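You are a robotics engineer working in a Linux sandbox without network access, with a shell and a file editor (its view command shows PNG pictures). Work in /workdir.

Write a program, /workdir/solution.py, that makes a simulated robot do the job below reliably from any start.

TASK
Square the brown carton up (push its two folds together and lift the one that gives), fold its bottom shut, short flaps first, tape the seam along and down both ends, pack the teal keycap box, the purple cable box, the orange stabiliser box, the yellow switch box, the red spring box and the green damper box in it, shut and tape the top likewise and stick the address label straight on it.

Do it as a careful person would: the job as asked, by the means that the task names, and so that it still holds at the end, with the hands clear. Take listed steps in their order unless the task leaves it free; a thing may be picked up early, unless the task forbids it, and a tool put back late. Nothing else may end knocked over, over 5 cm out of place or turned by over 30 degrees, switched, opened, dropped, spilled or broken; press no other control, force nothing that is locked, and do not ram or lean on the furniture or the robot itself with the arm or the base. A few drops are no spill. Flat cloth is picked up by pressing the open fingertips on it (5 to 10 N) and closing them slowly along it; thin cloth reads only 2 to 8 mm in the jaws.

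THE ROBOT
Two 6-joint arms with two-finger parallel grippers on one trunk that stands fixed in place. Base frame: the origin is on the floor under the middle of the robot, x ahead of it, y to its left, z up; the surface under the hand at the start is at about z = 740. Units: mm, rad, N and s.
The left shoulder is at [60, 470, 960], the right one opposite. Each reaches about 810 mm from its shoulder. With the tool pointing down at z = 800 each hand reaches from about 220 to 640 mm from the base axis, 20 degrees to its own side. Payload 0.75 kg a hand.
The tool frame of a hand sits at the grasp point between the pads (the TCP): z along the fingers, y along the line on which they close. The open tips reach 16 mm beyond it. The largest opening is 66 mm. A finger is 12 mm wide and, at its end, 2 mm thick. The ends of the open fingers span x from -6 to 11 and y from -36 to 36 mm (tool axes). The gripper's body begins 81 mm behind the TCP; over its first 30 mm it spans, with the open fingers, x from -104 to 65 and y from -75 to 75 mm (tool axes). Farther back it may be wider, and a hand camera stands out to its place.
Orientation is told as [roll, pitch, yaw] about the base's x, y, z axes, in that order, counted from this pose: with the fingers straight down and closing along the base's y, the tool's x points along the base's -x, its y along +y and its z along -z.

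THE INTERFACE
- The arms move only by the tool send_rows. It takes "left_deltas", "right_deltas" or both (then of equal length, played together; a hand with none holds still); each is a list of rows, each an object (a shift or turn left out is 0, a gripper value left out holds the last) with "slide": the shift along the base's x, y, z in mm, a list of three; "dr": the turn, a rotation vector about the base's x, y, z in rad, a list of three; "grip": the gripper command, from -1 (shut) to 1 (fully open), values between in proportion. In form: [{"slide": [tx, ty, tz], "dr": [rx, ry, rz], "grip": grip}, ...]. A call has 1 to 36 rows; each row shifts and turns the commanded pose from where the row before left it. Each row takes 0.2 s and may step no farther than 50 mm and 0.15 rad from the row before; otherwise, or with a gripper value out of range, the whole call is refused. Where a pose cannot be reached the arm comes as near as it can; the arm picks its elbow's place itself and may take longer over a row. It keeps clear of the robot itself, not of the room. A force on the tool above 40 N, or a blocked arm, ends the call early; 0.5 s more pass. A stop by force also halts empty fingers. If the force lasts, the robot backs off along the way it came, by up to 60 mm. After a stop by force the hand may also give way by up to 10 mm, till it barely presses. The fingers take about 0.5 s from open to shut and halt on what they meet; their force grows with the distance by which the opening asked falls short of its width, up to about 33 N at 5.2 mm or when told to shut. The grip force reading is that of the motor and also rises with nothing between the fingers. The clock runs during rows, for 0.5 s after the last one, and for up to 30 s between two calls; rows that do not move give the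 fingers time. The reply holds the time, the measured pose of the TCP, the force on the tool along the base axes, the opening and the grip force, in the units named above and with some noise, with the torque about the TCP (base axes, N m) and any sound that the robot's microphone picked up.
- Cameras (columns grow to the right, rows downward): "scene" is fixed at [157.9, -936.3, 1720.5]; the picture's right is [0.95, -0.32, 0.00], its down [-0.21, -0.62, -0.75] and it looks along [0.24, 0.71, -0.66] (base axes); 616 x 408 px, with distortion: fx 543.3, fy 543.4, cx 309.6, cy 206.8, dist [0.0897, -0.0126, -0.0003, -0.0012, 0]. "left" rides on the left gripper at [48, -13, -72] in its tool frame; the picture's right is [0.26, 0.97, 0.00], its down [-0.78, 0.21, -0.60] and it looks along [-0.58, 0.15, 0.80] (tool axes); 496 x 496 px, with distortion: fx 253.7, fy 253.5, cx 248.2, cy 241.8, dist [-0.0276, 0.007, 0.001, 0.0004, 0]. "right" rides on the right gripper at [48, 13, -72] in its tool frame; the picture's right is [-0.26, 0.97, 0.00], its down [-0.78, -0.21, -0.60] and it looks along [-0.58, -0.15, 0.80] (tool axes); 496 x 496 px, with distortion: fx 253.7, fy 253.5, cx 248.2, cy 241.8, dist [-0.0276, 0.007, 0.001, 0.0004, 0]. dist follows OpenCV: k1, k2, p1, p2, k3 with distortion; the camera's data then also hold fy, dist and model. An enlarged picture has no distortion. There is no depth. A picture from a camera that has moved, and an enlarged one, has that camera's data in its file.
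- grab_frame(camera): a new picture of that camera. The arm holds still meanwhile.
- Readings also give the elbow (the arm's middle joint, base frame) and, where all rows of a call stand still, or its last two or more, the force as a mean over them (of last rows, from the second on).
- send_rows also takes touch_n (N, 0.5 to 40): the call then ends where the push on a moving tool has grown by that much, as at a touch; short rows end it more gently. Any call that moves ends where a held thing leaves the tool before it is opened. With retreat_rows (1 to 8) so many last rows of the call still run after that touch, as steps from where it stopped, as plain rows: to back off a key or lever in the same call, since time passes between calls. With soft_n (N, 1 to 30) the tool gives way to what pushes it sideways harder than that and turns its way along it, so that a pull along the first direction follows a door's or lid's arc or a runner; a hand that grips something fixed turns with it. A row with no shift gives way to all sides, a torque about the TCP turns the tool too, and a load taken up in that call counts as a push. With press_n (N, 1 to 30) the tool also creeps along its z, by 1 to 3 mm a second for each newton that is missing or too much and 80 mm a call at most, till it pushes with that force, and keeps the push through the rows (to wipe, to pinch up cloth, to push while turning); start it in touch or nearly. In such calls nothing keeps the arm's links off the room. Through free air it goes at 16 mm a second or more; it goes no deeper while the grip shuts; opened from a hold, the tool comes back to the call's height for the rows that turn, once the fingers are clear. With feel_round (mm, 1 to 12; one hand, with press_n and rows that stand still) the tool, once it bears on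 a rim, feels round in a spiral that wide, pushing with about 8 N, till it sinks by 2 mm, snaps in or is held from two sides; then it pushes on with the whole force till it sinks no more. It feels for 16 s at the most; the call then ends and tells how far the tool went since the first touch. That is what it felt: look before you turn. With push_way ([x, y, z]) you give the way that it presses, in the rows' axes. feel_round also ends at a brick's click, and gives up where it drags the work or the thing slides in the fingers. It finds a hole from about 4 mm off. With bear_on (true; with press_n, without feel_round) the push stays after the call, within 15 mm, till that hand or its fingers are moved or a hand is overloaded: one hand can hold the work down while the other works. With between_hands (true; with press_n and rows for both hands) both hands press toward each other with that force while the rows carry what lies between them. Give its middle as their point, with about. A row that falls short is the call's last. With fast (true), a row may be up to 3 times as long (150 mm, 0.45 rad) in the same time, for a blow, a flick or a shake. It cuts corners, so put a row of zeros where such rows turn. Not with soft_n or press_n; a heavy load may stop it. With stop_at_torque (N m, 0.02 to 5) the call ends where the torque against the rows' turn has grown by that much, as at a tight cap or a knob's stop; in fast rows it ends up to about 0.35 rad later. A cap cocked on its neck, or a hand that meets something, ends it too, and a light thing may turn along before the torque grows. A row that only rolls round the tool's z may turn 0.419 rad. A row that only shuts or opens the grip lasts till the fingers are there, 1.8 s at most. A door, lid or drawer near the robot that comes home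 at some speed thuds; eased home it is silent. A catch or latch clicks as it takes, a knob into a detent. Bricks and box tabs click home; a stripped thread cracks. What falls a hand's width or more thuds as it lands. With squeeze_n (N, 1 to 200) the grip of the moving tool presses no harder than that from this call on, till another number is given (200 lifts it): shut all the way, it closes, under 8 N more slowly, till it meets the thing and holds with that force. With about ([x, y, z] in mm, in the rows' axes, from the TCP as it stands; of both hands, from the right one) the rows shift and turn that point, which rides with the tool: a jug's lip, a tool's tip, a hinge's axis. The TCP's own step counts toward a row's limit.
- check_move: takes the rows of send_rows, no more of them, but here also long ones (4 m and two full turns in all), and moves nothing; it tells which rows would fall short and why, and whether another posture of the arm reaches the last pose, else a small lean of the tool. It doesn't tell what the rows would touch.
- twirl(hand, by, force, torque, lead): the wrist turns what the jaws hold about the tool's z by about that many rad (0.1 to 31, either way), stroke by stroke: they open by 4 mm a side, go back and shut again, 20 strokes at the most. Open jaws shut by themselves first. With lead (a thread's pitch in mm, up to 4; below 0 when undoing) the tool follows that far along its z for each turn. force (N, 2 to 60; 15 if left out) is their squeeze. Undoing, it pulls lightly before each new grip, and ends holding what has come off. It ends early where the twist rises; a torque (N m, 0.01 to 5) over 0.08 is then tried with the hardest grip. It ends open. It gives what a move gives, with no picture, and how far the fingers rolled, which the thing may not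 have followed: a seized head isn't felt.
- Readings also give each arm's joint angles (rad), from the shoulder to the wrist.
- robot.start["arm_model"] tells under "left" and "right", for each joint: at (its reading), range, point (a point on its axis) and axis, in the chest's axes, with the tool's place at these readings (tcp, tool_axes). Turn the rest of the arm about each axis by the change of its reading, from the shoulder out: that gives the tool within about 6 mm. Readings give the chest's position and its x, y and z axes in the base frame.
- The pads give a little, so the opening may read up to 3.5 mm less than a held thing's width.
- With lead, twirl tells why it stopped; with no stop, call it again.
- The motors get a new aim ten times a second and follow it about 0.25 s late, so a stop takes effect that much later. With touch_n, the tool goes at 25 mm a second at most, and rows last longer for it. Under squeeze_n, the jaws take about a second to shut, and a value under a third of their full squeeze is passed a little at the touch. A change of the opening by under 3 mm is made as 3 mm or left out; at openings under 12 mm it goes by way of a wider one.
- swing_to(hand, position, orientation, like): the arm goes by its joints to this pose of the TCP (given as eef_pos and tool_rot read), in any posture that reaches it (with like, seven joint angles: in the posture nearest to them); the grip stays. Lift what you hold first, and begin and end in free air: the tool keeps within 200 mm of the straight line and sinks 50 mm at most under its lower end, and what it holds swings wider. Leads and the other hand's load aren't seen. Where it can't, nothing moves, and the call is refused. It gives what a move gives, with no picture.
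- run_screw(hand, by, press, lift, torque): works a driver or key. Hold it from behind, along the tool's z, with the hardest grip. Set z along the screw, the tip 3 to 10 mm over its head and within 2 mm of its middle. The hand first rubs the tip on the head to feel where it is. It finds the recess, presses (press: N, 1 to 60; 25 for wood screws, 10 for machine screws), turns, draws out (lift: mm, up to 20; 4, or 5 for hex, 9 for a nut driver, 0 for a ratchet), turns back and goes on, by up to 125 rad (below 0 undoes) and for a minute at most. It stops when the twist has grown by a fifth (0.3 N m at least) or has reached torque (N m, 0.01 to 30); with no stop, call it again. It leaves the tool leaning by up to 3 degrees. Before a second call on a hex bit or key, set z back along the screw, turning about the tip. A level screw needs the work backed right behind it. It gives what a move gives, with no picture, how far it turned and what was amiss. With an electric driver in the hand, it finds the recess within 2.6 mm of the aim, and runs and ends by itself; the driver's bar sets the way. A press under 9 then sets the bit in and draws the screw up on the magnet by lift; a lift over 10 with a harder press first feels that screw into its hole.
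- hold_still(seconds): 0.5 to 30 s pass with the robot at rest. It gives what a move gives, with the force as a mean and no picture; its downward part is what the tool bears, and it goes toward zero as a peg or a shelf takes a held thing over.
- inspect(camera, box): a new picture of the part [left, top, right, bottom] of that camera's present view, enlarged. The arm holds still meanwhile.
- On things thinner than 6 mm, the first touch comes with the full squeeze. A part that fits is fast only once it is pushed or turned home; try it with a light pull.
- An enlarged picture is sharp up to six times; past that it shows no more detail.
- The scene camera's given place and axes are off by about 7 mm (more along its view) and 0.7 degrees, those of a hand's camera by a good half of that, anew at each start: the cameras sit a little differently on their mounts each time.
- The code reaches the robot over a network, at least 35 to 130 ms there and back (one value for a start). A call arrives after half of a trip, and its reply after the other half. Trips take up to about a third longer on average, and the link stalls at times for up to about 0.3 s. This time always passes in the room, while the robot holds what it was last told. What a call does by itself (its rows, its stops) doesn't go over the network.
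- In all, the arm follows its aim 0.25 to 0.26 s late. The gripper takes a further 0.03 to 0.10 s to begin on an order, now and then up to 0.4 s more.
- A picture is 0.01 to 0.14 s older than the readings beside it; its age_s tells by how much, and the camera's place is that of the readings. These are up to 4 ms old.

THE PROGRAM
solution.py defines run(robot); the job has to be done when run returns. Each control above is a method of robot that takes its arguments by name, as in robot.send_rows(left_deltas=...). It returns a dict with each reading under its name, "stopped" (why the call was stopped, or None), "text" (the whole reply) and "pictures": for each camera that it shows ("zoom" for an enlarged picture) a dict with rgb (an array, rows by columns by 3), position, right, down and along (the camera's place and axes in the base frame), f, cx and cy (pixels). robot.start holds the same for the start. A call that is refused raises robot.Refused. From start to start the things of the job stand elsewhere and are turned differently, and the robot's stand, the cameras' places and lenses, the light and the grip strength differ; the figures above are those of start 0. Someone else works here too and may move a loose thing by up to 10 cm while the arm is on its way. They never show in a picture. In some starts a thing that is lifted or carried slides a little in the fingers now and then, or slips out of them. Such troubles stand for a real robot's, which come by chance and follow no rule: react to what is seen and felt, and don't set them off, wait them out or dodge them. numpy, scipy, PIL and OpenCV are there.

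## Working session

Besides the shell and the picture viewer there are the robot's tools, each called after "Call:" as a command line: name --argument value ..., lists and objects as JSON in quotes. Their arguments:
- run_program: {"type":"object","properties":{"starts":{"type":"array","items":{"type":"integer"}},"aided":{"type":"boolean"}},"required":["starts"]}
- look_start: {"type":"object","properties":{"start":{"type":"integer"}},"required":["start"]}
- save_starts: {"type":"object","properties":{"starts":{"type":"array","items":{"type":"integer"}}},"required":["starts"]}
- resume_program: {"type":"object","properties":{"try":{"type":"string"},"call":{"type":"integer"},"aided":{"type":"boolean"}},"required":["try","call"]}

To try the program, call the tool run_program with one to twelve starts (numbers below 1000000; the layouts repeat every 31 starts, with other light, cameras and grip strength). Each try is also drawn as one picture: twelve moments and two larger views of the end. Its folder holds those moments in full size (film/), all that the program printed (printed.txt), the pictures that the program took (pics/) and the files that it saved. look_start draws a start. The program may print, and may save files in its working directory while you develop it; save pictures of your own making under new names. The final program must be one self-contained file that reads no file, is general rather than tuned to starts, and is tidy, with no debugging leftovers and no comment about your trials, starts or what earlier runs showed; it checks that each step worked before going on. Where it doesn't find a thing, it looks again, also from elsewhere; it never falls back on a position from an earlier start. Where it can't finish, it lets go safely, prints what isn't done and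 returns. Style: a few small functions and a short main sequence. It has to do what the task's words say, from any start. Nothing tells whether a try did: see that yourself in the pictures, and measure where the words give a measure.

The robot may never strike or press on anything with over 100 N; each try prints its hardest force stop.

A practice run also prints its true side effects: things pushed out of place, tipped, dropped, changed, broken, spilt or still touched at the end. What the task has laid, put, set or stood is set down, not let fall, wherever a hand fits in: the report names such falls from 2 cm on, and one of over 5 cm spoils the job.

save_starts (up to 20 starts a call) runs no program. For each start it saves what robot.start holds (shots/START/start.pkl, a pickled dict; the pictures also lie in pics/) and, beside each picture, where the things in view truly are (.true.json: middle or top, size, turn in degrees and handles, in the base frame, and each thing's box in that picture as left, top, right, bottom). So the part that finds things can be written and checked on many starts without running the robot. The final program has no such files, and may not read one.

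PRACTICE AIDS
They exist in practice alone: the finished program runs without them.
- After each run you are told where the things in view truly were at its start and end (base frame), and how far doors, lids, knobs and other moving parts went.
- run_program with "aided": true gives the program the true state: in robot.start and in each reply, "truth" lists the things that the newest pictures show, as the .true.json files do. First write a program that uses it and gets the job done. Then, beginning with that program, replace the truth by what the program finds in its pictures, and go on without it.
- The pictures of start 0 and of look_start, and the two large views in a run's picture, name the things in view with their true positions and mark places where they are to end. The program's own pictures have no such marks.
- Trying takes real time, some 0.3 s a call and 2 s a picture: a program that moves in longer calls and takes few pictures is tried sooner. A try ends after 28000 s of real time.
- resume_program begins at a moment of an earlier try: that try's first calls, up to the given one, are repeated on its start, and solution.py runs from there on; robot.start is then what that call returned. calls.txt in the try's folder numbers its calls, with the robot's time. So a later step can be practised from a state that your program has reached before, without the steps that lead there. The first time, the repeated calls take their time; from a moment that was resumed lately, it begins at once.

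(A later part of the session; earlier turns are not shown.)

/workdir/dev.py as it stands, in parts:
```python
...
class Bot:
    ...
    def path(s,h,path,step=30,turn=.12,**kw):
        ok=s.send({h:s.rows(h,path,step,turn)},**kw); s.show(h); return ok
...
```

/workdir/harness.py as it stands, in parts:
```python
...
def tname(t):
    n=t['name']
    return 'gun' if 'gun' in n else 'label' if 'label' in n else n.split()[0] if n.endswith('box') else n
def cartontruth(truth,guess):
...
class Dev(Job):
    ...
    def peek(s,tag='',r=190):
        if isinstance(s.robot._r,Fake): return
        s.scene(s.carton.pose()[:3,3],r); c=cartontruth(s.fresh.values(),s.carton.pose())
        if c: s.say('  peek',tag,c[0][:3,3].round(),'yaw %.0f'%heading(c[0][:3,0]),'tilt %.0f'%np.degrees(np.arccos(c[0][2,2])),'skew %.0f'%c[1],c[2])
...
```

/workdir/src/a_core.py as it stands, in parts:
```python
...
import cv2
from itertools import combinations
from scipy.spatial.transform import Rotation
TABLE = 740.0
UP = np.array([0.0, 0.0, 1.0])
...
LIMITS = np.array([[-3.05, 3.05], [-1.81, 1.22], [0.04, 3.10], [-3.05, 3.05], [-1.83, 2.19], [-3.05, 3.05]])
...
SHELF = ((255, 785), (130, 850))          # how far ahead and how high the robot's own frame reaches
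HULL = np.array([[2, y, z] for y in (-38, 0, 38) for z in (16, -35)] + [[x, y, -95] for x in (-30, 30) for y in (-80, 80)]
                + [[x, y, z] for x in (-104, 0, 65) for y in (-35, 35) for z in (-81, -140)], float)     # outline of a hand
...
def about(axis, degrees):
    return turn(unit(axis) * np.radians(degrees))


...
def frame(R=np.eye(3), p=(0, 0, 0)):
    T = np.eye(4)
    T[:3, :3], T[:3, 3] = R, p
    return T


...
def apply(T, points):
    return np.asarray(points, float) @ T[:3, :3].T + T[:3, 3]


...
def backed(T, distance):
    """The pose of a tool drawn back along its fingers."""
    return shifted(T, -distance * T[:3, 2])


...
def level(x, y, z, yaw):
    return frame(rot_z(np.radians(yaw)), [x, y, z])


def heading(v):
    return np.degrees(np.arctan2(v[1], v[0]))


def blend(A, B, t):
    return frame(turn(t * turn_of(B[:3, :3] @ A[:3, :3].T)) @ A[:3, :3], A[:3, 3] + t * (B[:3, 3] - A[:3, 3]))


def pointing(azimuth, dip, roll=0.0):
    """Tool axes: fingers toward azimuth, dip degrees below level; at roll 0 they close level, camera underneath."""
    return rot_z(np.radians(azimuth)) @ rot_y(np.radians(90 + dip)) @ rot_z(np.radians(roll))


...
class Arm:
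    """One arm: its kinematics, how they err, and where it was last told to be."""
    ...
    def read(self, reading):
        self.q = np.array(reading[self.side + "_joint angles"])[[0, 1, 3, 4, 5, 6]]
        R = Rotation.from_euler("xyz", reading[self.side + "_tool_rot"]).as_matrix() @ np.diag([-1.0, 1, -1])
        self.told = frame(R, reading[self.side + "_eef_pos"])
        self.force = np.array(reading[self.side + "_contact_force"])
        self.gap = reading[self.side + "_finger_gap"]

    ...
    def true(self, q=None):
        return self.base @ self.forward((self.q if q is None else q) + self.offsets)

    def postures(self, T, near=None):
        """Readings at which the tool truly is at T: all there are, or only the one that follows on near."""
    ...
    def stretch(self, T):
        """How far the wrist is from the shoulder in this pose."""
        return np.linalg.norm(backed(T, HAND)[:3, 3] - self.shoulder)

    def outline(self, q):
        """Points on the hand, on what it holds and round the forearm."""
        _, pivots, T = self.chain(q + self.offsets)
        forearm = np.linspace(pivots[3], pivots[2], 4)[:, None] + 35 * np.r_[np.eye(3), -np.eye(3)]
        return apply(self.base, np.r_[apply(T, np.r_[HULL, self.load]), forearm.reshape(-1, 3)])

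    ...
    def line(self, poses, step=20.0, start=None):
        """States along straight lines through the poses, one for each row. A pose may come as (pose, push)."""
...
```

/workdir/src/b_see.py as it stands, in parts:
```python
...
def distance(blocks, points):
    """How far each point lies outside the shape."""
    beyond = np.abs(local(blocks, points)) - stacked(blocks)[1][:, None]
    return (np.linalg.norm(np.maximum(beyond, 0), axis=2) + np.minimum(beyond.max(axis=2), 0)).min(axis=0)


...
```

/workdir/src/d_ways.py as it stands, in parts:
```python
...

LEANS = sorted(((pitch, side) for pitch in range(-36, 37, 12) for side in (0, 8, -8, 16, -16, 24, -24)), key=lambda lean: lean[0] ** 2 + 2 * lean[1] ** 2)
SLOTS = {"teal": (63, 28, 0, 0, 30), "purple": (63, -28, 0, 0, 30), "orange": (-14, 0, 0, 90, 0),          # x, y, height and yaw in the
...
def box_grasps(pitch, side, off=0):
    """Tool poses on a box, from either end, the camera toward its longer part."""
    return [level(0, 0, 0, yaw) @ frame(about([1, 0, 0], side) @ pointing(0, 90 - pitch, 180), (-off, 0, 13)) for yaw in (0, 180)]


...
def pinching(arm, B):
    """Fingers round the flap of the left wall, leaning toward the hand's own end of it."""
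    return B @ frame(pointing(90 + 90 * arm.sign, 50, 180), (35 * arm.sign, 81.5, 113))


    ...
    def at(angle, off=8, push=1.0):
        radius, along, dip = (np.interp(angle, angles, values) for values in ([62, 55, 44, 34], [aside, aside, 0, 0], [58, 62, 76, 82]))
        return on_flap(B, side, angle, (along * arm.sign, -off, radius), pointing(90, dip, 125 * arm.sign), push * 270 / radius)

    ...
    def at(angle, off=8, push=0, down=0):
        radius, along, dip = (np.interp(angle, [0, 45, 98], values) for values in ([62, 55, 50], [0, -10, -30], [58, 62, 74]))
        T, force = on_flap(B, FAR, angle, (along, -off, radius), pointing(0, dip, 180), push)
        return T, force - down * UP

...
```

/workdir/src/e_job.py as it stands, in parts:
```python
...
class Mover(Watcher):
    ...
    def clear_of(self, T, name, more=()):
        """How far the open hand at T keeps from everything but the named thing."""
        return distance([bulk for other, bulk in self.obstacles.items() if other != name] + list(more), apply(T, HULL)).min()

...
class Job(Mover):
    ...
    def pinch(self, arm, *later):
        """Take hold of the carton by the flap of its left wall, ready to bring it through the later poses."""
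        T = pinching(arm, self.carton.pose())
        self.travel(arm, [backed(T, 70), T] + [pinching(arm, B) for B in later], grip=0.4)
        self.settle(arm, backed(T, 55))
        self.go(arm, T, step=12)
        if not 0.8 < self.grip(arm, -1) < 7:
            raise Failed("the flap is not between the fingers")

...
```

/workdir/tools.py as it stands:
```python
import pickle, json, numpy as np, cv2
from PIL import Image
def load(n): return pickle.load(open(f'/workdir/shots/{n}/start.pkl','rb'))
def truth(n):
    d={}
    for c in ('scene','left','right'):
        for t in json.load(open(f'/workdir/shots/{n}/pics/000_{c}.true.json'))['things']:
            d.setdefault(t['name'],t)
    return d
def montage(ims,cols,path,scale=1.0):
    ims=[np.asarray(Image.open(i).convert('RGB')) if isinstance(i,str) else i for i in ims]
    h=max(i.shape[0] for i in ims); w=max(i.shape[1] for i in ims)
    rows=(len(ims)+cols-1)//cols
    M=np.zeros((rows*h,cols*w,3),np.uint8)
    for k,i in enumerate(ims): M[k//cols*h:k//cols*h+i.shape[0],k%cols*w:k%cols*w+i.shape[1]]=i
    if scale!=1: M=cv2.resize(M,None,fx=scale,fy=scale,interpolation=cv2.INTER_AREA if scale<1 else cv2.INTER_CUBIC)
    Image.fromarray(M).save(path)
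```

```bash
cd /workdir; cat > tmp/s1.py <<'E'
import sys; sys.path.insert(0,'/workdir')
from harness import *
import tools
r=tools.load(0); L,R=Arm('left',r),Arm('right',r)
def ev(a,way):
    way=[p[0] if isinstance(p,tuple) else p for p in way]; out=[]
    for q in a.postures(way[0]):
        try: P=np.array([q]+[s[:6] for s in a.line(way,25,np.r_[q,0,0,0])])
        except Failed: continue
        out.append((int(np.degrees(np.minimum(P-LIMITS[:,0],LIMITS[:,1]-P).min())),int(np.degrees(np.abs(np.diff(P,axis=0)).max())),int(max(a.stretch(a.true(p)) for p in P)),int(min(min(np.maximum(a.outline(p)[:,0]-x,a.outline(p)[:,2]-z).min() for x,z in SHELF) for p in P))))
    return out
if __name__=='__main__':
  def swing(place,tilt0,goal):
    start,poses=level(*place),[]
    for t in np.linspace(0,1,9):
        tilt,T=tilt0*(1-t),blend(start,goal,t); T[2,3]=TABLE+12+129*np.cos(np.radians(tilt))+83*np.sin(np.radians(tilt)); poses.append(T@frame(about([1,0,0],tilt)))
    return poses+[goal]
  for dip in (45,50,60,70,80):
    for roll in (0,180):
        P=lambda a,B: B@frame(pointing(90+90*a.sign,dip,roll),(35*a.sign,81.5,113))
        print(dip,roll,[ev(R,[backed(P(R,level(400,y,823,-90)@frame(about([1,0,0],90))),70)]+[P(R,B) for B in swing((400,y,823,-90),90,level(385,ys,869,-90))]) for y,ys in ((-55,15),(-50,36))],
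          [ev(L,[backed(P(L,level(385,ys,869,-90)),70)]+[P(L,B) for B in swing((385,ys,869,-90),0,level(*tp,869,-22))]) for ys,tp in ((15,(385,-20)),(36,(358,25)))])
E
python3 tmp/s1.py; grep -l -i "pinch\|stand" runs/0[2-4]*/solution.py | tr '\n' ' '
```

```text
45 0 [[(11, 58, 539, 19), (16, 58, 539, 19)], [(1, 80, 551, 19), (16, 80, 551, 19)]] [[(40, 14, 523, 144)], [(43, 16, 512, 143)]]
45 180 [[(11, 58, 539, 19), (16, 58, 539, 19)], [(1, 80, 551, 19), (16, 80, 551, 19)]] [[], []]
50 0 [[(27, 47, 551, 11)], [(28, 43, 563, 11)]] [[(39, 11, 534, 152)], [(42, 12, 522, 152)]]
50 180 [[], []] [[], []]
60 0 [[(30, 21, 575, 0)], [(25, 20, 588, 0)]] [[(35, 7, 558, 169)], [(38, 8, 548, 169)]]
60 180 [[], []] [[], []]
70 0 [[(20, 15, 600, -8)], []] [[(29, 6, 590, 181)], [(33, 6, 578, 181)]]
70 180 [[], []] [[], []]
80 0 [[], []] [[], []]
80 180 [[], []] [[], []]
runs/038_start0/solution.py runs/039_start0/solution.py runs/040_start0/solution.py 
```

```bash
cd /workdir; for r in 038 040 041 044 047; do echo "#### $r"; tail -n +4 runs/${r}_start0/solution.py; done
```

```text
#### 038
    b=Dev(robot,'037'); L,R=b.arms; b.quiet=True
    K,th=seecarton(b); B,yaw=standing(K); Q=B[:3,:3]
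    def flap(s,f,r=55,off=4):
        f=D(f); return apply(B,[0,s*(112-r*np.sin(f)+off*np.cos(f)),K[2,3]+44+r*np.cos(f)+off*np.sin(f)])
    for A,s,top in ((L,1,150),(R,-1,92)):
        H=lambda d: Q@pointing(-90*s,min(d,62),0)
        way=[tip_at(flap(s,0,70,45),H(30))]+[tip_at(flap(s,f),H(30+f*.35)) for f in range(0,top,15)]
        b.travel(A,way,grip=-1); b.show(A)
        for a,c in ((0,46),(60,91),(105,121),(135,151)):
            if a>top: break
            b.go(A,*[tip_at(flap(s,f),H(30+f*.35)) for f in range(a,c,15)],step=12); b.show(A); seecarton(b)
        b.around([410,20,930],170)
        b.wait(2)
        b.go(A,*[tip_at(flap(s,f),H(30+f*.35)) for f in range(top,20,-30)],tip_at(flap(s,0,90,45),H(40)),step=20); seecarton(b)
    b.wait(10); seecarton(b); b.around([410,20,930],170)
#### 040
    b=Dev(robot,'039'); L,R=b.arms; b.quiet=True
    K,th=seecarton(b); B,yaw=standing(K)
    b.go(R,shifted(R.true(R.goal),[-30,-90,20]),free=True)
    H=frame(pointing(-42,0,90),vec(-113,10,81.5)); back=lambda d: frame(p=[0,0,-d])
    goal=vec(430,-20); turn_by=70
    at=lambda t,c: frame(about(UP,t*turn_by)@K[:3,:3],[*(K[:2,3]+t*(goal-K[:2,3])),K[2,3]+c])
    b.travel(L,[K@H@back(120),K@H]+[at(t,3)@H for t in np.linspace(.1,1,10)]+[at(1,0)@H@back(60)],grip=.3)
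    b.go(L,K@H@back(70),free=True); b.go(L,K@H,step=12); print(b.grip(L,-1))
    b.go(L,*[at(t,6)@H for t in np.linspace(0,1,8)],at(1,0)@H,step=15); b.grip(L,0.2); b.go(L,at(1,0)@H@back(70))
    b.mem['K']=at(1,0); K,th=seecarton(b)
    a=np.arctan2(K[1,2],K[0,2])-np.pi/2; B=frame(rot_z(a),[K[0,3],K[1,3],0]); Q=B[:3,:3]; print('yaw',np.degrees(a)); b.mem['B']=B
    def flap(s,f,r,off=5):
        f=D(f); return apply(B,[-30,s*(80-r*np.sin(f)+off*np.cos(f)),K[2,3]+48+r*np.cos(f)+off*np.sin(f)])
    rr=lambda f: np.interp(f,[0,45,90],[65,58,50])
    def T(A,f,off=5):
        s=-A.sign; return tip_at(flap(s,f,rr(f),off),Q@pointing(-90*s,np.interp(f,[0,45,90],[25,25,30]),0))
    for A in (L,R): b.travel(A,[T(A,0,55)]+[T(A,f) for f in range(0,100,15)],grip=-1); b.show(A)
    for a,c in ((0,16),(30,46),(60,76)):
        b.play({A:A.line([T(A,f) for f in range(a,c,15)],12) for A in (L,R)}); b.show(L); b.show(R); seecarton(b)
    b.play({A:A.line([(T(A,90),-5*UP)],6) for A in (L,R)}); b.show(L); b.show(R); seecarton(b)
    b.around([430,-20,930],150)
    b.play({A:A.line([(T(A,90),-12*UP)],6) for A in (L,R)}); b.show(L); b.show(R); seecarton(b)
#### 041
    b=Dev(robot,'040'); L,R=b.arms; b.quiet=True
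    K,th=seecarton(b)
    a=np.arctan2(K[1,2],K[0,2])-np.pi/2; B=frame(rot_z(a),[K[0,3],K[1,3],0]); Q=B[:3,:3]; print('yaw',np.degrees(a)); b.mem['B']=B
    def flap(s,f,r,off=-3):
        f=D(f); return apply(B,[0,s*(80-r*np.sin(f)+off*np.cos(f)),K[2,3]+48+r*np.cos(f)+off*np.sin(f)])
    def T(A,f,off=-3,up=0):
        s=-A.sign; return tip_at(flap(s,f,55,off)+up*UP,Q@pointing(-90*s,np.interp(-f,[0,90],[55,75]),-90*s))
    for A in (L,R): b.travel(A,[T(A,0,-30,70),T(A,0,-30)]+[T(A,f) for f in range(0,-150,-15)],grip=-1); b.show(A)
    b.play({A:A.line([T(A,0,-30)],12) for A in (L,R)})
    for a,c in ((0,-46),(-60,-91),(-105,-121),(-135,-151)):
        b.play({A:A.line([T(A,f) for f in range(a,c,-15)],12) for A in (L,R)}); b.show(L); b.show(R); seecarton(b)
    b.around([430,-20,930],170)
    b.wait(20); seecarton(b)
    b.play({A:A.line([T(A,f) for f in (-120,-90)]+[T(A,-60,-3,70)],20) for A in (L,R)}); seecarton(b)
    b.wait(10); seecarton(b); b.around([430,-20,930],170)
#### 044
    b=Dev(robot,'040'); L,R=b.arms; b.quiet=True
    K,th=seecarton(b); B=upright(b,K); Q=B[:3,:3]
    both=lambda f,step=12,**o: b.play({A:A.line(f(A),step) for A in (L,R)},**o)
    def S(A,f,off=-3,up=0):
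        s=-A.sign; return tip_at(onflap(B,1,s,f,55,off)+up*UP,Q@pointing(-90*s,np.interp(-f,[0,90],[55,75]),-90*s))
    for A in (L,R): b.travel(A,[S(A,0,-30,70),S(A,0,-30)]+[S(A,f) for f in range(0,-70,-15)],grip=-1)
    both(lambda A:[S(A,0,-30)]+[S(A,f) for f in (0,-20,-40,-62)]); seecarton(b)
    both(lambda A:[S(A,-30,-3,0),S(A,-10,-15,70)],20); seecarton(b)
    def T(A,f,off=6,up=0):
        s=A.sign; return tip_at(onflap(B,0,s,f,40,off,-15*s)+up*UP,Q@(pointing(50,66,0) if s>0 else pointing(-90,72,-90)))
    def G(A,f,off=6,r=58,up=0):
        s=-A.sign; return tip_at(onflap(B,1,s,f,r,off)+up*UP,Q@pointing(-90*s,np.interp(f,[-30,30,90],[20,25,30]),0))
    for top in (165,180):
        K,th=seecarton(b); B=upright(b,K); Q=B[:3,:3]
        for A in (L,R): b.travel(A,[T(A,75,6,110)]+[T(A,f) for f in range(75,170,15)],grip=-1)
        both(lambda A:[T(A,f) for f in range(75,top+1,15)]); b.show(L); b.show(R); seecarton(b); b.wait(6); seecarton(b)
        both(lambda A:[T(A,f) for f in (135,110,90)]+[T(A,75,6,110)],20); seecarton(b)
        if b.thing('brown carton left bottom flap') and b.thing('brown carton left bottom flap')['now']>85: break
    K,th=seecarton(b); B=upright(b,K); Q=B[:3,:3]; b.obstacles['carton']=(K,vec(130,118,115))
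    for A in (L,R): b.travel(A,[G(A,-25,50,58,30)]+[G(A,f) for f in range(-30,100,15)],grip=-1)
    both(lambda A:[G(A,f) for f in range(-25,16,10)]); b.show(L); b.show(R); seecarton(b)
    both(lambda A:[G(A,f) for f in (25,35)],8); b.show(L); b.show(R); seecarton(b)
    if abs(L.force[1])>22: return
    both(lambda A:[G(A,f) for f in (50,65,80)]+[(G(A,90,4,52),-6*UP)],10); b.show(L); b.show(R); seecarton(b)
    b.around([430,-20,930],120)
#### 047
    b=Dev(robot,'045'); L,R=b.arms; b.quiet=True
    both=lambda f,step=12,**o: b.play({A:A.line(f(A),step) for A in (L,R)},**o)
    B=b.mem['B']; Q=B[:3,:3]; seecarton(b)
    def T(A,f,off=6,up=0):
        s=A.sign; az,dip,roll=(90,75,30) if s>0 else (0,75,180)
        return tip_at(onflap(B,0,s,f,np.interp(f,[0,45,90],[62,55,40]),off,15 if s>0 else 5)+up*UP,Q@pointing(az,np.interp(f,[0,90,165],[dip-20,dip-8,dip]),roll))
    b.show(L); b.show(R); print([len(A.line([T(A,0,35)],12)) for A in (L,R)],[len(A.line([T(A,0,35),T(A,0)],12)) for A in (L,R)])
    both(lambda A:[T(A,0,35),T(A,0),T(A,15)]); b.show(L); b.show(R); seecarton(b); b.around([430,-20,960],150)
    for f in (30,45,60):
        both(lambda A:[T(A,f)]); b.show(L); b.show(R); seecarton(b)
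        b.around([430,-20,960],150)
```

```bash
cd /workdir; sed -i 's/return B @ frame(pointing(90 + 90 \* arm.sign, 50, 180), (35 \* arm.sign, 81.5, 113))/return B @ frame(pointing(90 + 90 * arm.sign, 56), (35 * arm.sign, 81.5, 113))/' src/d_ways.py; sed -i 's/\[backed(T, 70), T\] + \[pinching/[backed(T, 50), T] + [pinching/; s/self.settle(arm, backed(T, 55))/self.settle(arm, backed(T, 45))/' src/e_job.py; python3 harness.py 0,8,18
```

```text
--- start 0
      ! stand_up:289>bring:304 {'rjump': 3}
      ! stand_up:294 {'lcarton': 3}
      ! stand_up:296 {'lcarton': 3}
      ! stand_up:294 {'rcarton': 3}
      ! stand_up:296 {'rcarton': 3}
  220 END
--- start 8
      ! square_up:248 {'lcarton': 9}
      ! square_up:250 {'lcarton': 9}
      ! stand_up:289>bring:304 {'rjump': 3}
      ! stand_up:294 {'lcarton': 3}
      ! stand_up:296 {'lcarton': 3}
      ! stand_up:294 {'rcarton': 3}
      ! stand_up:296 {'rcarton': 3}
  236 END
--- start 18
      ! carry:163>take:132 {'rlimit': 8}
      ! carry:163>take:134 {'rlimit': 8}
      ! stand_up:289>bring:304 {'rjump': 5}
      ! stand_up:294 {'lcarton': 3}
      ! stand_up:296 {'lcarton': 3}
      ! stand_up:294 {'rcarton': 3}
      ! stand_up:296 {'rcarton': 3}
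  274 END
```

```bash
cd /workdir; cat > solution.py <<'E'
import sys; sys.path.insert(0,'/workdir')
from harness import *
def run(robot):
    pk=lambda j:j.peek()
    start(robot,['survey','plan_work','clear_room','lay_ready',pk,'square_up',pk,'stand_up',pk,'shut_bottom',pk])
E
```

```text
(no output)
```

Call:
run_program --starts '[0]' --aided true

```text
start 0: the program ran to its end; ended at 55 s after 32 calls; force stops 0; side effects: none; picture: runs/066_start0/film.png
truly, at the start (base frame, mm): brown carton middle [476.0, 90.0, 742.0], turned -90.0 degrees; teal keycap box middle [350.0, 297.0, 758.0], turned -171.0 degrees; brown carton inside top [434.0, 90.0, 823.0], turned -90.0 degrees; purple cable box middle [675.0, 276.0, 758.0], turned -111.0 degrees; orange stabiliser box middle [565.0, 276.0, 758.0], turned -35.0 degrees; yellow switch box middle [327.0, 436.0, 758.0], turned 48.0 degrees; red spring box middle [566.0, 486.0, 758.0], turned 163.0 degrees; green damper box middle [657.0, 169.0, 758.0], turned -115.0 degrees; address label middle [561.0, -400.0, 815.0], turned -90.0 degrees; brown carton back bottom flap middle [387.0, -70.0, 751.0], turned to 0.0 degrees (shut 90.0, open 0.0); brown carton front bottom flap middle [387.0, 90.0, 742.0], turned to 0.0 degrees (shut 90.0, open 0.0); brown carton left bottom flap middle [391.0, 125.0, 748.0], turned to 0.0 degrees (shut 90.0, open 0.0); brown carton right bottom flap middle [391.0, -105.0, 745.0], turned to -0.0 degrees (shut 90.0, open 0.0); brown carton back wall middle [476.0, -70.0, 751.0], turned to 178.0 degrees (shut 90.0, open 0.0); brown carton left wall middle [476.0, 125.0, 748.0], turned to 2.0 degrees (shut 90.0, open 0.0); brown carton right wall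 middle [476.0, -105.0, 745.0], turned to 2.0 degrees (shut 90.0, open 0.0)
truly, at the end (base frame, mm): teal keycap box middle [396.0, 473.0, 758.0], turned 90.0 degrees; brown carton inside top [434.0, 90.0, 823.0], turned -90.0 degrees; purple cable box middle [675.0, 276.0, 758.0], turned -111.0 degrees; orange stabiliser box middle [565.0, 276.0, 758.0], turned -35.0 degrees; yellow switch box middle [327.0, 436.0, 758.0], turned 48.0 degrees; red spring box middle [566.0, 486.0, 758.0], turned 163.0 degrees; green damper box middle [657.0, 169.0, 758.0], turned -115.0 degrees; address label middle [561.0, -400.0, 815.0], turned -90.0 degrees; palm cover middle [591.0, 615.0, 752.0], turned -95.0 degrees; click button middle [661.0, 593.0, 758.0], turned -90.0 degrees; button holder middle [661.0, 615.0, 747.0], turned -90.0 degrees; click button middle [661.0, 637.0, 758.0], turned -90.0 degrees; brown carton left bottom flap middle [391.0, 125.0, 748.0], turned to 0.0 degrees (shut 90.0, open 0.0); brown carton left wall middle [476.0, 125.0, 748.0], turned to 2.0 degrees (shut 90.0, open 0.0); trackball ball middle [731.0, 615.0, 766.0], turned -90.0 degrees; ball stand middle [731.0, 615.0, 744.0], turned -90.0 degrees
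truly, parts that move: brown carton back bottom flap turns from 90 (shut) to 0 (open) degrees: 0 at the start, 0 to 0 on the way, 0 at the end; brown carton front bottom flap turns from 90 (shut) to 0 (open) degrees: 0 at the start, 0 to 0 on the way, 0 at the end; brown carton left bottom flap turns from 90 (shut) to 0 (open) degrees: 0 at the start, 0 to 0 on the way, 0 at the end; brown carton right bottom flap turns from 90 (shut) to 0 (open) degrees: -0 at the start, -0 to -0 on the way, -0 at the end; brown carton back wall turns from 90 (shut) to 0 (open) degrees: 178 at the start, 178 to 178 on the way, 178 at the end; brown carton left wall turns from 90 (shut) to 0 (open) degrees: 2 at the start, 2 to 2 on the way, 2 at the end; brown carton right wall turns from 90 (shut) to 0 (open) degrees: 2 at the start, 2 to 2 on the way, 2 at the end; brown carton back top flap turns from 90 (shut) to 0 (open) degrees: 0 at the start, 0 to 0 on the way, 0 at the end
   24   note label [ 563. -403.  817.] err [-24.5  -3.   40. ] -0.1
   24 == survey done at call 21
   24 == plan_work done at call 21
   55 FAILED Failed('the green box is out of reach') carry:165 < clear_room:214 < play:141
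```

```bash
cd /workdir; sed -n 210,218p src/e_job.py; cat > tmp/s2.py <<'E'
import sys; sys.path.insert(0,'/workdir')
from harness import *
d,n=pickle.load(open('runs/066_start0/state_plan_work.pkl','rb')); j=Dev.__new__(Dev); j.__dict__.update(d)
for k,T in j.at.items(): print(k,T[:3,3],heading(T[:3,0]))
a=j.left; box=j.at['green']
for lean in LEANS:
    for H in box_grasps(*lean):
        s=max(a.stretch(box@H),a.stretch(backed(box@H,60)))
        if s<600: print(lean,int(s),len(a.postures(box@H)),round(j.clear_of(box@H,'green')), {k:int(distance([b],apply(box@H,HULL)).min()) for k,b in j.obstacles.items() if k in('carton','purple','orange')})
print(j.obstacles['carton'])
E
python3 tmp/s2.py
```

```text
        standing = [block(level(*PACKING), (-125, -155, -50), (125, 155, 130))]
        for name in sorted(BOXES, key=lambda name: -self.at[name][1, 3]):
            if not self.grasps(self.left, name, self.at[name])[1]:
                spot = apply(self.middle(), np.clip(apply(inverse(self.middle()), [380, 30, 0]), [-140, -70, 22], [140, 70, 22]))
                self.carry(self.right, name, lambda: [level(*spot, yaw) for yaw in (45, 20, 70, 0, 90, 135)])
                self.rest(self.right)
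            corners = apply(self.at[name], EDGES * THINGS[name][1][0][1])
            if distance(room, corners).min() < 0 or not self.grasps(self.left, name, self.at[name], more=standing)[1]:
                self.carry(self.left, name, lambda: self.free_spots(name, room + standing, standing))
teal [353.7 295.  757.2] 8.820048015253478
purple [679.3 273.3 758.5] 68.29675905627735
orange [568.9 273.6 758.4] 144.74410742328274
yellow [330.8 434.2 757.9] 48.3146304972724
red [570.1 483.8 758.6] 163.15948836987056
green [660.5 166.5 759.2] 64.64519326529043
gun [ 496.7 -272.7  768.6] 10.602428321226986
label [ 562.5 -403.   817. ] -0.14181944861755713
flat carton [475.8   7.  748.8] 89.9196993607577
(0, 24) 591 1 28 {'purple': 57, 'orange': 50, 'carton': 27}
(0, -24) 591 1 29 {'purple': 57, 'orange': 48, 'carton': 29}
(-12, 24) 596 2 29 {'purple': 58, 'orange': 55, 'carton': 29}
(-12, -24) 593 2 28 {'purple': 42, 'orange': 42, 'carton': 28}
(12, 24) 593 2 26 {'purple': 34, 'orange': 42, 'carton': 26}
(12, -24) 596 2 31 {'purple': 54, 'orange': 52, 'carton': 30}
(array([[ -0. ,   0. ,  -1. , 477.8],
       [ -1. ,  -0. ,   0. ,   8.1],
       [  0. ,   1. ,   0. , 749.4],
       [  0. ,   0. ,   0. ,   1. ]]), array([195.1,   6.1, 128. ]))
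```

```bash
cd /workdir; cat > tmp/s3.py <<'E'
import sys; sys.path.insert(0,'/workdir')
from harness import *
import tools
r=tools.load(0); L,R=Arm('left',r),Arm('right',r)
LE=sorted(((p,s) for p in range(-48,49,12) for s in range(-32,33,8)),key=lambda l:l[0]**2+2*l[1]**2)
for n in range(31):
    T={tname(t):t for t in tools.truth(n).values()}; out=[]
    for b in BOXES:
        box=level(*T[b]['centre'],T[b]['yaw']); f=lambda a:next((l for l in LE if any(a.stretch(box@H)<584 and a.postures(box@H) for H in box_grasps(*l))),None)
        l=f(L)
        if l is None or abs(l[1])>8 or abs(l[0])>24: out.append(f"{b}{T[b]['centre'][:2]} L{l} R{f(R)}")
    c=T['brown carton']; print(n,c['centre'][:2],c['yaw'],*out)
E
python3 tmp/s3.py
```

```text
0 [476.0, 90.0] -90.0 purple[675.0, 276.0] L(0, -24) RNone green[657.0, 169.0] L(0, -32) RNone
1 [421.0, 91.0] -88.0
2 [376.0, 165.0] -85.0
3 [316.0, 54.0] -65.0
4 [319.0, 117.0] -81.0
5 [351.0, 134.0] -90.0
6 [337.0, 52.0] -87.0
7 [461.0, 85.0] -93.0 orange[662.0, 217.0] L(0, -24) RNone
8 [426.0, 190.0] -90.0
9 [491.0, 56.0] -91.0 orange[719.0, 221.0] L(-36, 16) RNone red[691.0, 366.0] L(-12, -16) RNone
10 [391.0, 120.0] -80.0
11 [440.0, 119.0] -67.0
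12 [524.0, 73.0] -163.0
13 [401.0, 7.0] -79.0
14 [374.0, 60.0] -65.0 orange[576.0, 87.0] L(-12, 16) RNone
15 [337.0, 50.0] -80.0 orange[583.0, -22.0] L(-36, 32) R(-36, -8)
16 [476.0, 90.0] -90.0
17 [440.0, 145.0] -80.0
18 [426.0, -24.0] -101.0 orange[627.0, -110.0] LNone R(-12, -24)
19 [476.0, 140.0] -90.0
20 [449.0, 211.0] -97.0
21 [431.0, 34.0] -114.0
22 [476.0, 90.0] -90.0
23 [426.0, -10.0] -90.0 orange[619.0, 166.0] L(0, -16) RNone
24 [476.0, -10.0] -90.0 purple[666.0, 184.0] L(-24, -16) RNone
25 [387.0, -7.0] -68.0 purple[575.0, 9.0] L(-36, -8) RNone
26 [394.0, 87.0] -78.0
27 [467.0, 133.0] -82.0 red[666.0, 342.0] L(0, -16) RNone
28 [422.0, 147.0] -102.0
29 [417.0, 164.0] -88.0
30 [456.0, 85.0] -86.0
```

```bash
cd /workdir; python3 - <<'E'
import re
p='src/d_ways.py'; s=open(p).read()
s=s.replace("LEANS = sorted(((pitch, side) for pitch in range(-36, 37, 12) for side in (0, 8, -8, 16, -16, 24, -24)), key=lambda lean: lean[0] ** 2 + 2 * lean[1] ** 2)",
"LEANS = sorted(product(range(-48, 49, 12), range(-32, 33, 8)), key=lambda lean: lean[0] ** 2 + 2 * lean[1] ** 2)          # pitch and sideways")
s=s.replace("return [level(0, 0, 0, yaw) @ frame(about([1, 0, 0], side) @ pointing(0, 90 - pitch, 180), (-off, 0, 13)) for yaw in (0, 180)]",
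"return [frame(about(UP, yaw) @ about([1, 0, 0], side)) @ frame(pointing(0, 90 - pitch, 180), (-off, 0, 13 + abs(side) / 10)) for yaw in (0, 180)]")
open(p,'w').write(s)
p='src/a_core.py'; s=open(p).read()
s=s.replace("from itertools import combinations","from itertools import combinations, product"); open(p,'w').write(s)
p='harness.py'; s=open(p).read()
s=s.replace("'label' if 'label' in n else","'label' if n=='address label' else"); open(p,'w').write(s)
E
cat > solution.py <<'E'
import sys; sys.path.insert(0,'/workdir')
from harness import *
def run(robot):
    pk=lambda j:j.peek()
    start(robot,['clear_room','lay_ready',pk,'square_up',pk,'stand_up',pk,'shut_bottom',pk],('066_start0','plan_work'))
E
python3 harness.py 0,9,15,18,25 4
```

```text
--- start 0
   65 END
--- start 9
   48 END
--- start 15
      ! carry:163>take:132 {'llimit': 5}
      ! carry:163>take:134 {'llimit': 5}
      ! carry:171>put:156 {'lshelf': 11}
   76 END
--- start 18
      ! carry:163>take:132 {'rlimit': 9}
      ! carry:163>take:134 {'rlimit': 9}
  118 END
--- start 25
      ! carry:163>take:132 {'llimit': 6}
      ! carry:163>take:134 {'llimit': 6}
      ! carry:171>put:146 {'llimit': 10}
      ! carry:171>put:148 {'llimit': 9}
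      ! carry:171>put:149 {'llimit': 9}
      ! carry:171>put:156 {'llimit': 9}
      ! lay_ready:223>look:26 {'llimit': 10}
   88 END
```

Call:
resume_program --try "runs/066_start0" --call 21 --aided true

```text
start 0: the program ran to its end; ended at 85 s after 26 calls; force stops 1, the hardest at 40 N; side effects: post carton back is still touched; post carton right is still touched; picture: runs/067_start0/film.png
truly, at the start (base frame, mm): brown carton middle [476.0, 90.0, 742.0], turned -90.0 degrees; teal keycap box middle [350.0, 297.0, 758.0], turned -171.0 degrees; brown carton inside top [434.0, 90.0, 823.0], turned -90.0 degrees; purple cable box middle [675.0, 276.0, 758.0], turned -111.0 degrees; orange stabiliser box middle [565.0, 276.0, 758.0], turned -35.0 degrees; yellow switch box middle [327.0, 436.0, 758.0], turned 48.0 degrees; red spring box middle [566.0, 486.0, 758.0], turned 163.0 degrees; green damper box middle [657.0, 169.0, 758.0], turned -115.0 degrees; address label middle [561.0, -400.0, 815.0], turned -90.0 degrees; brown carton back bottom flap middle [387.0, -70.0, 751.0], turned to 0.0 degrees (shut 90.0, open 0.0); brown carton front bottom flap middle [387.0, 90.0, 742.0], turned to 0.0 degrees (shut 90.0, open 0.0); brown carton left bottom flap middle [391.0, 125.0, 748.0], turned to 0.0 degrees (shut 90.0, open 0.0); brown carton right bottom flap middle [391.0, -105.0, 745.0], turned to -0.0 degrees (shut 90.0, open 0.0); brown carton back wall middle [476.0, -70.0, 751.0], turned to 178.0 degrees (shut 90.0, open 0.0); brown carton left wall middle [476.0, 125.0, 748.0], turned to 2.0 degrees (shut 90.0, open 0.0); brown carton right wall middle [476.0, -105.0, 745.0], turned to 2.0 degrees (shut 90.0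, open 0.0)
truly, at the end (base frame, mm): brown carton middle [419.0, 109.0, 803.0], turned -89.0 degrees; teal keycap box middle [394.0, 474.0, 758.0], turned 90.0 degrees; brown carton inside top [377.0, 152.0, 872.0], turned -89.0 degrees; purple cable box middle [675.0, 276.0, 758.0], turned -111.0 degrees; orange stabiliser box middle [565.0, 276.0, 758.0], turned -35.0 degrees; yellow switch box middle [327.0, 436.0, 758.0], turned 48.0 degrees; red spring box middle [566.0, 486.0, 758.0], turned 163.0 degrees; green damper box middle [657.0, 169.0, 758.0], turned -115.0 degrees; address label middle [561.0, -400.0, 815.0], turned -90.0 degrees; brown carton right wall middle [421.0, -55.0, 909.0], turned to 2.0 degrees (shut 90.0, open 0.0); brown carton back wall middle [421.0, -21.0, 896.0], turned to 178.0 degrees (shut 90.0, open 0.0); brown carton right bottom flap middle [337.0, -56.0, 909.0], turned to 0.0 degrees (shut 90.0, open 0.0); brown carton left wall middle [419.0, 142.0, 790.0], turned to 2.0 degrees (shut 90.0, open 0.0); brown carton right top flap middle [506.0, -54.0, 909.0], turned to -0.0 degrees (shut 90.0, open 0.0); brown carton back bottom flap middle [332.0, -23.0, 896.0], turned to 0.0 degrees (shut 90.0, open 0.0); brown carton back top flap middle [510.0, -20.0, 896.0], turned to 0.0 degrees (shut 90.0, open 0.0)
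truly, parts that move: brown carton back bottom flap turns from 90 (shut) to 0 (open) degrees: 0 at the start, 0 to 0 on the way, 0 at the end; brown carton front bottom flap turns from 90 (shut) to 0 (open) degrees: 0 at the start, 0 to 0.1 on the way, 0.1 at the end; brown carton left bottom flap turns from 90 (shut) to 0 (open) degrees: 0 at the start, 0 to 0 on the way, 0 at the end; brown carton right bottom flap turns from 90 (shut) to 0 (open) degrees: -0 at the start, -0 to -0 on the way, 0 at the end; brown carton back wall turns from 90 (shut) to 0 (open) degrees: 178 at the start, 178 to 178 on the way, 178 at the end; brown carton left wall turns from 90 (shut) to 0 (open) degrees: 2 at the start, 2 to 2 on the way, 2 at the end; brown carton right wall turns from 90 (shut) to 0 (open) degrees: 2 at the start, 2 to 2 on the way, 2 at the end; brown carton left top flap turns from 90 (shut) to 0 (open) degrees: 0 at the start, 0 to 0 on the way, 0 at the end
   47 == clear_room done at call 32
   53   carton [479.  88. 826. -90.] skew 2 [-0. -0.  0.  0.] [0.85] | err [ 2.47 -2.06  2.83] [-0.2  -0.12 -0.31] skew 2 
   72   carton [412. 117. 827. -89.] skew 2 [-0. -0.  0.  0.] [0.79] | err [ 2.52 -2.18  3.  ] [-0.19  0.05 -0.4 ] skew 2 fb0
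   72 == lay_ready done at call 43
   72   peek  [409. 120. 823.] yaw -89 tilt 90 skew 2 fb0
   85    >> stopped in row 30 (left hand): the force on the tool passed its limit at 40 N (the readings are from after the stop); the commande
   85 FAILED Failed('a move was cut short: stopped in row 30 (left hand): the force on the tool passed its limit at 40 N (the readings are from after the stop); the commanded pose is now the measured one') together:309 < square_up:248 < play:141
```

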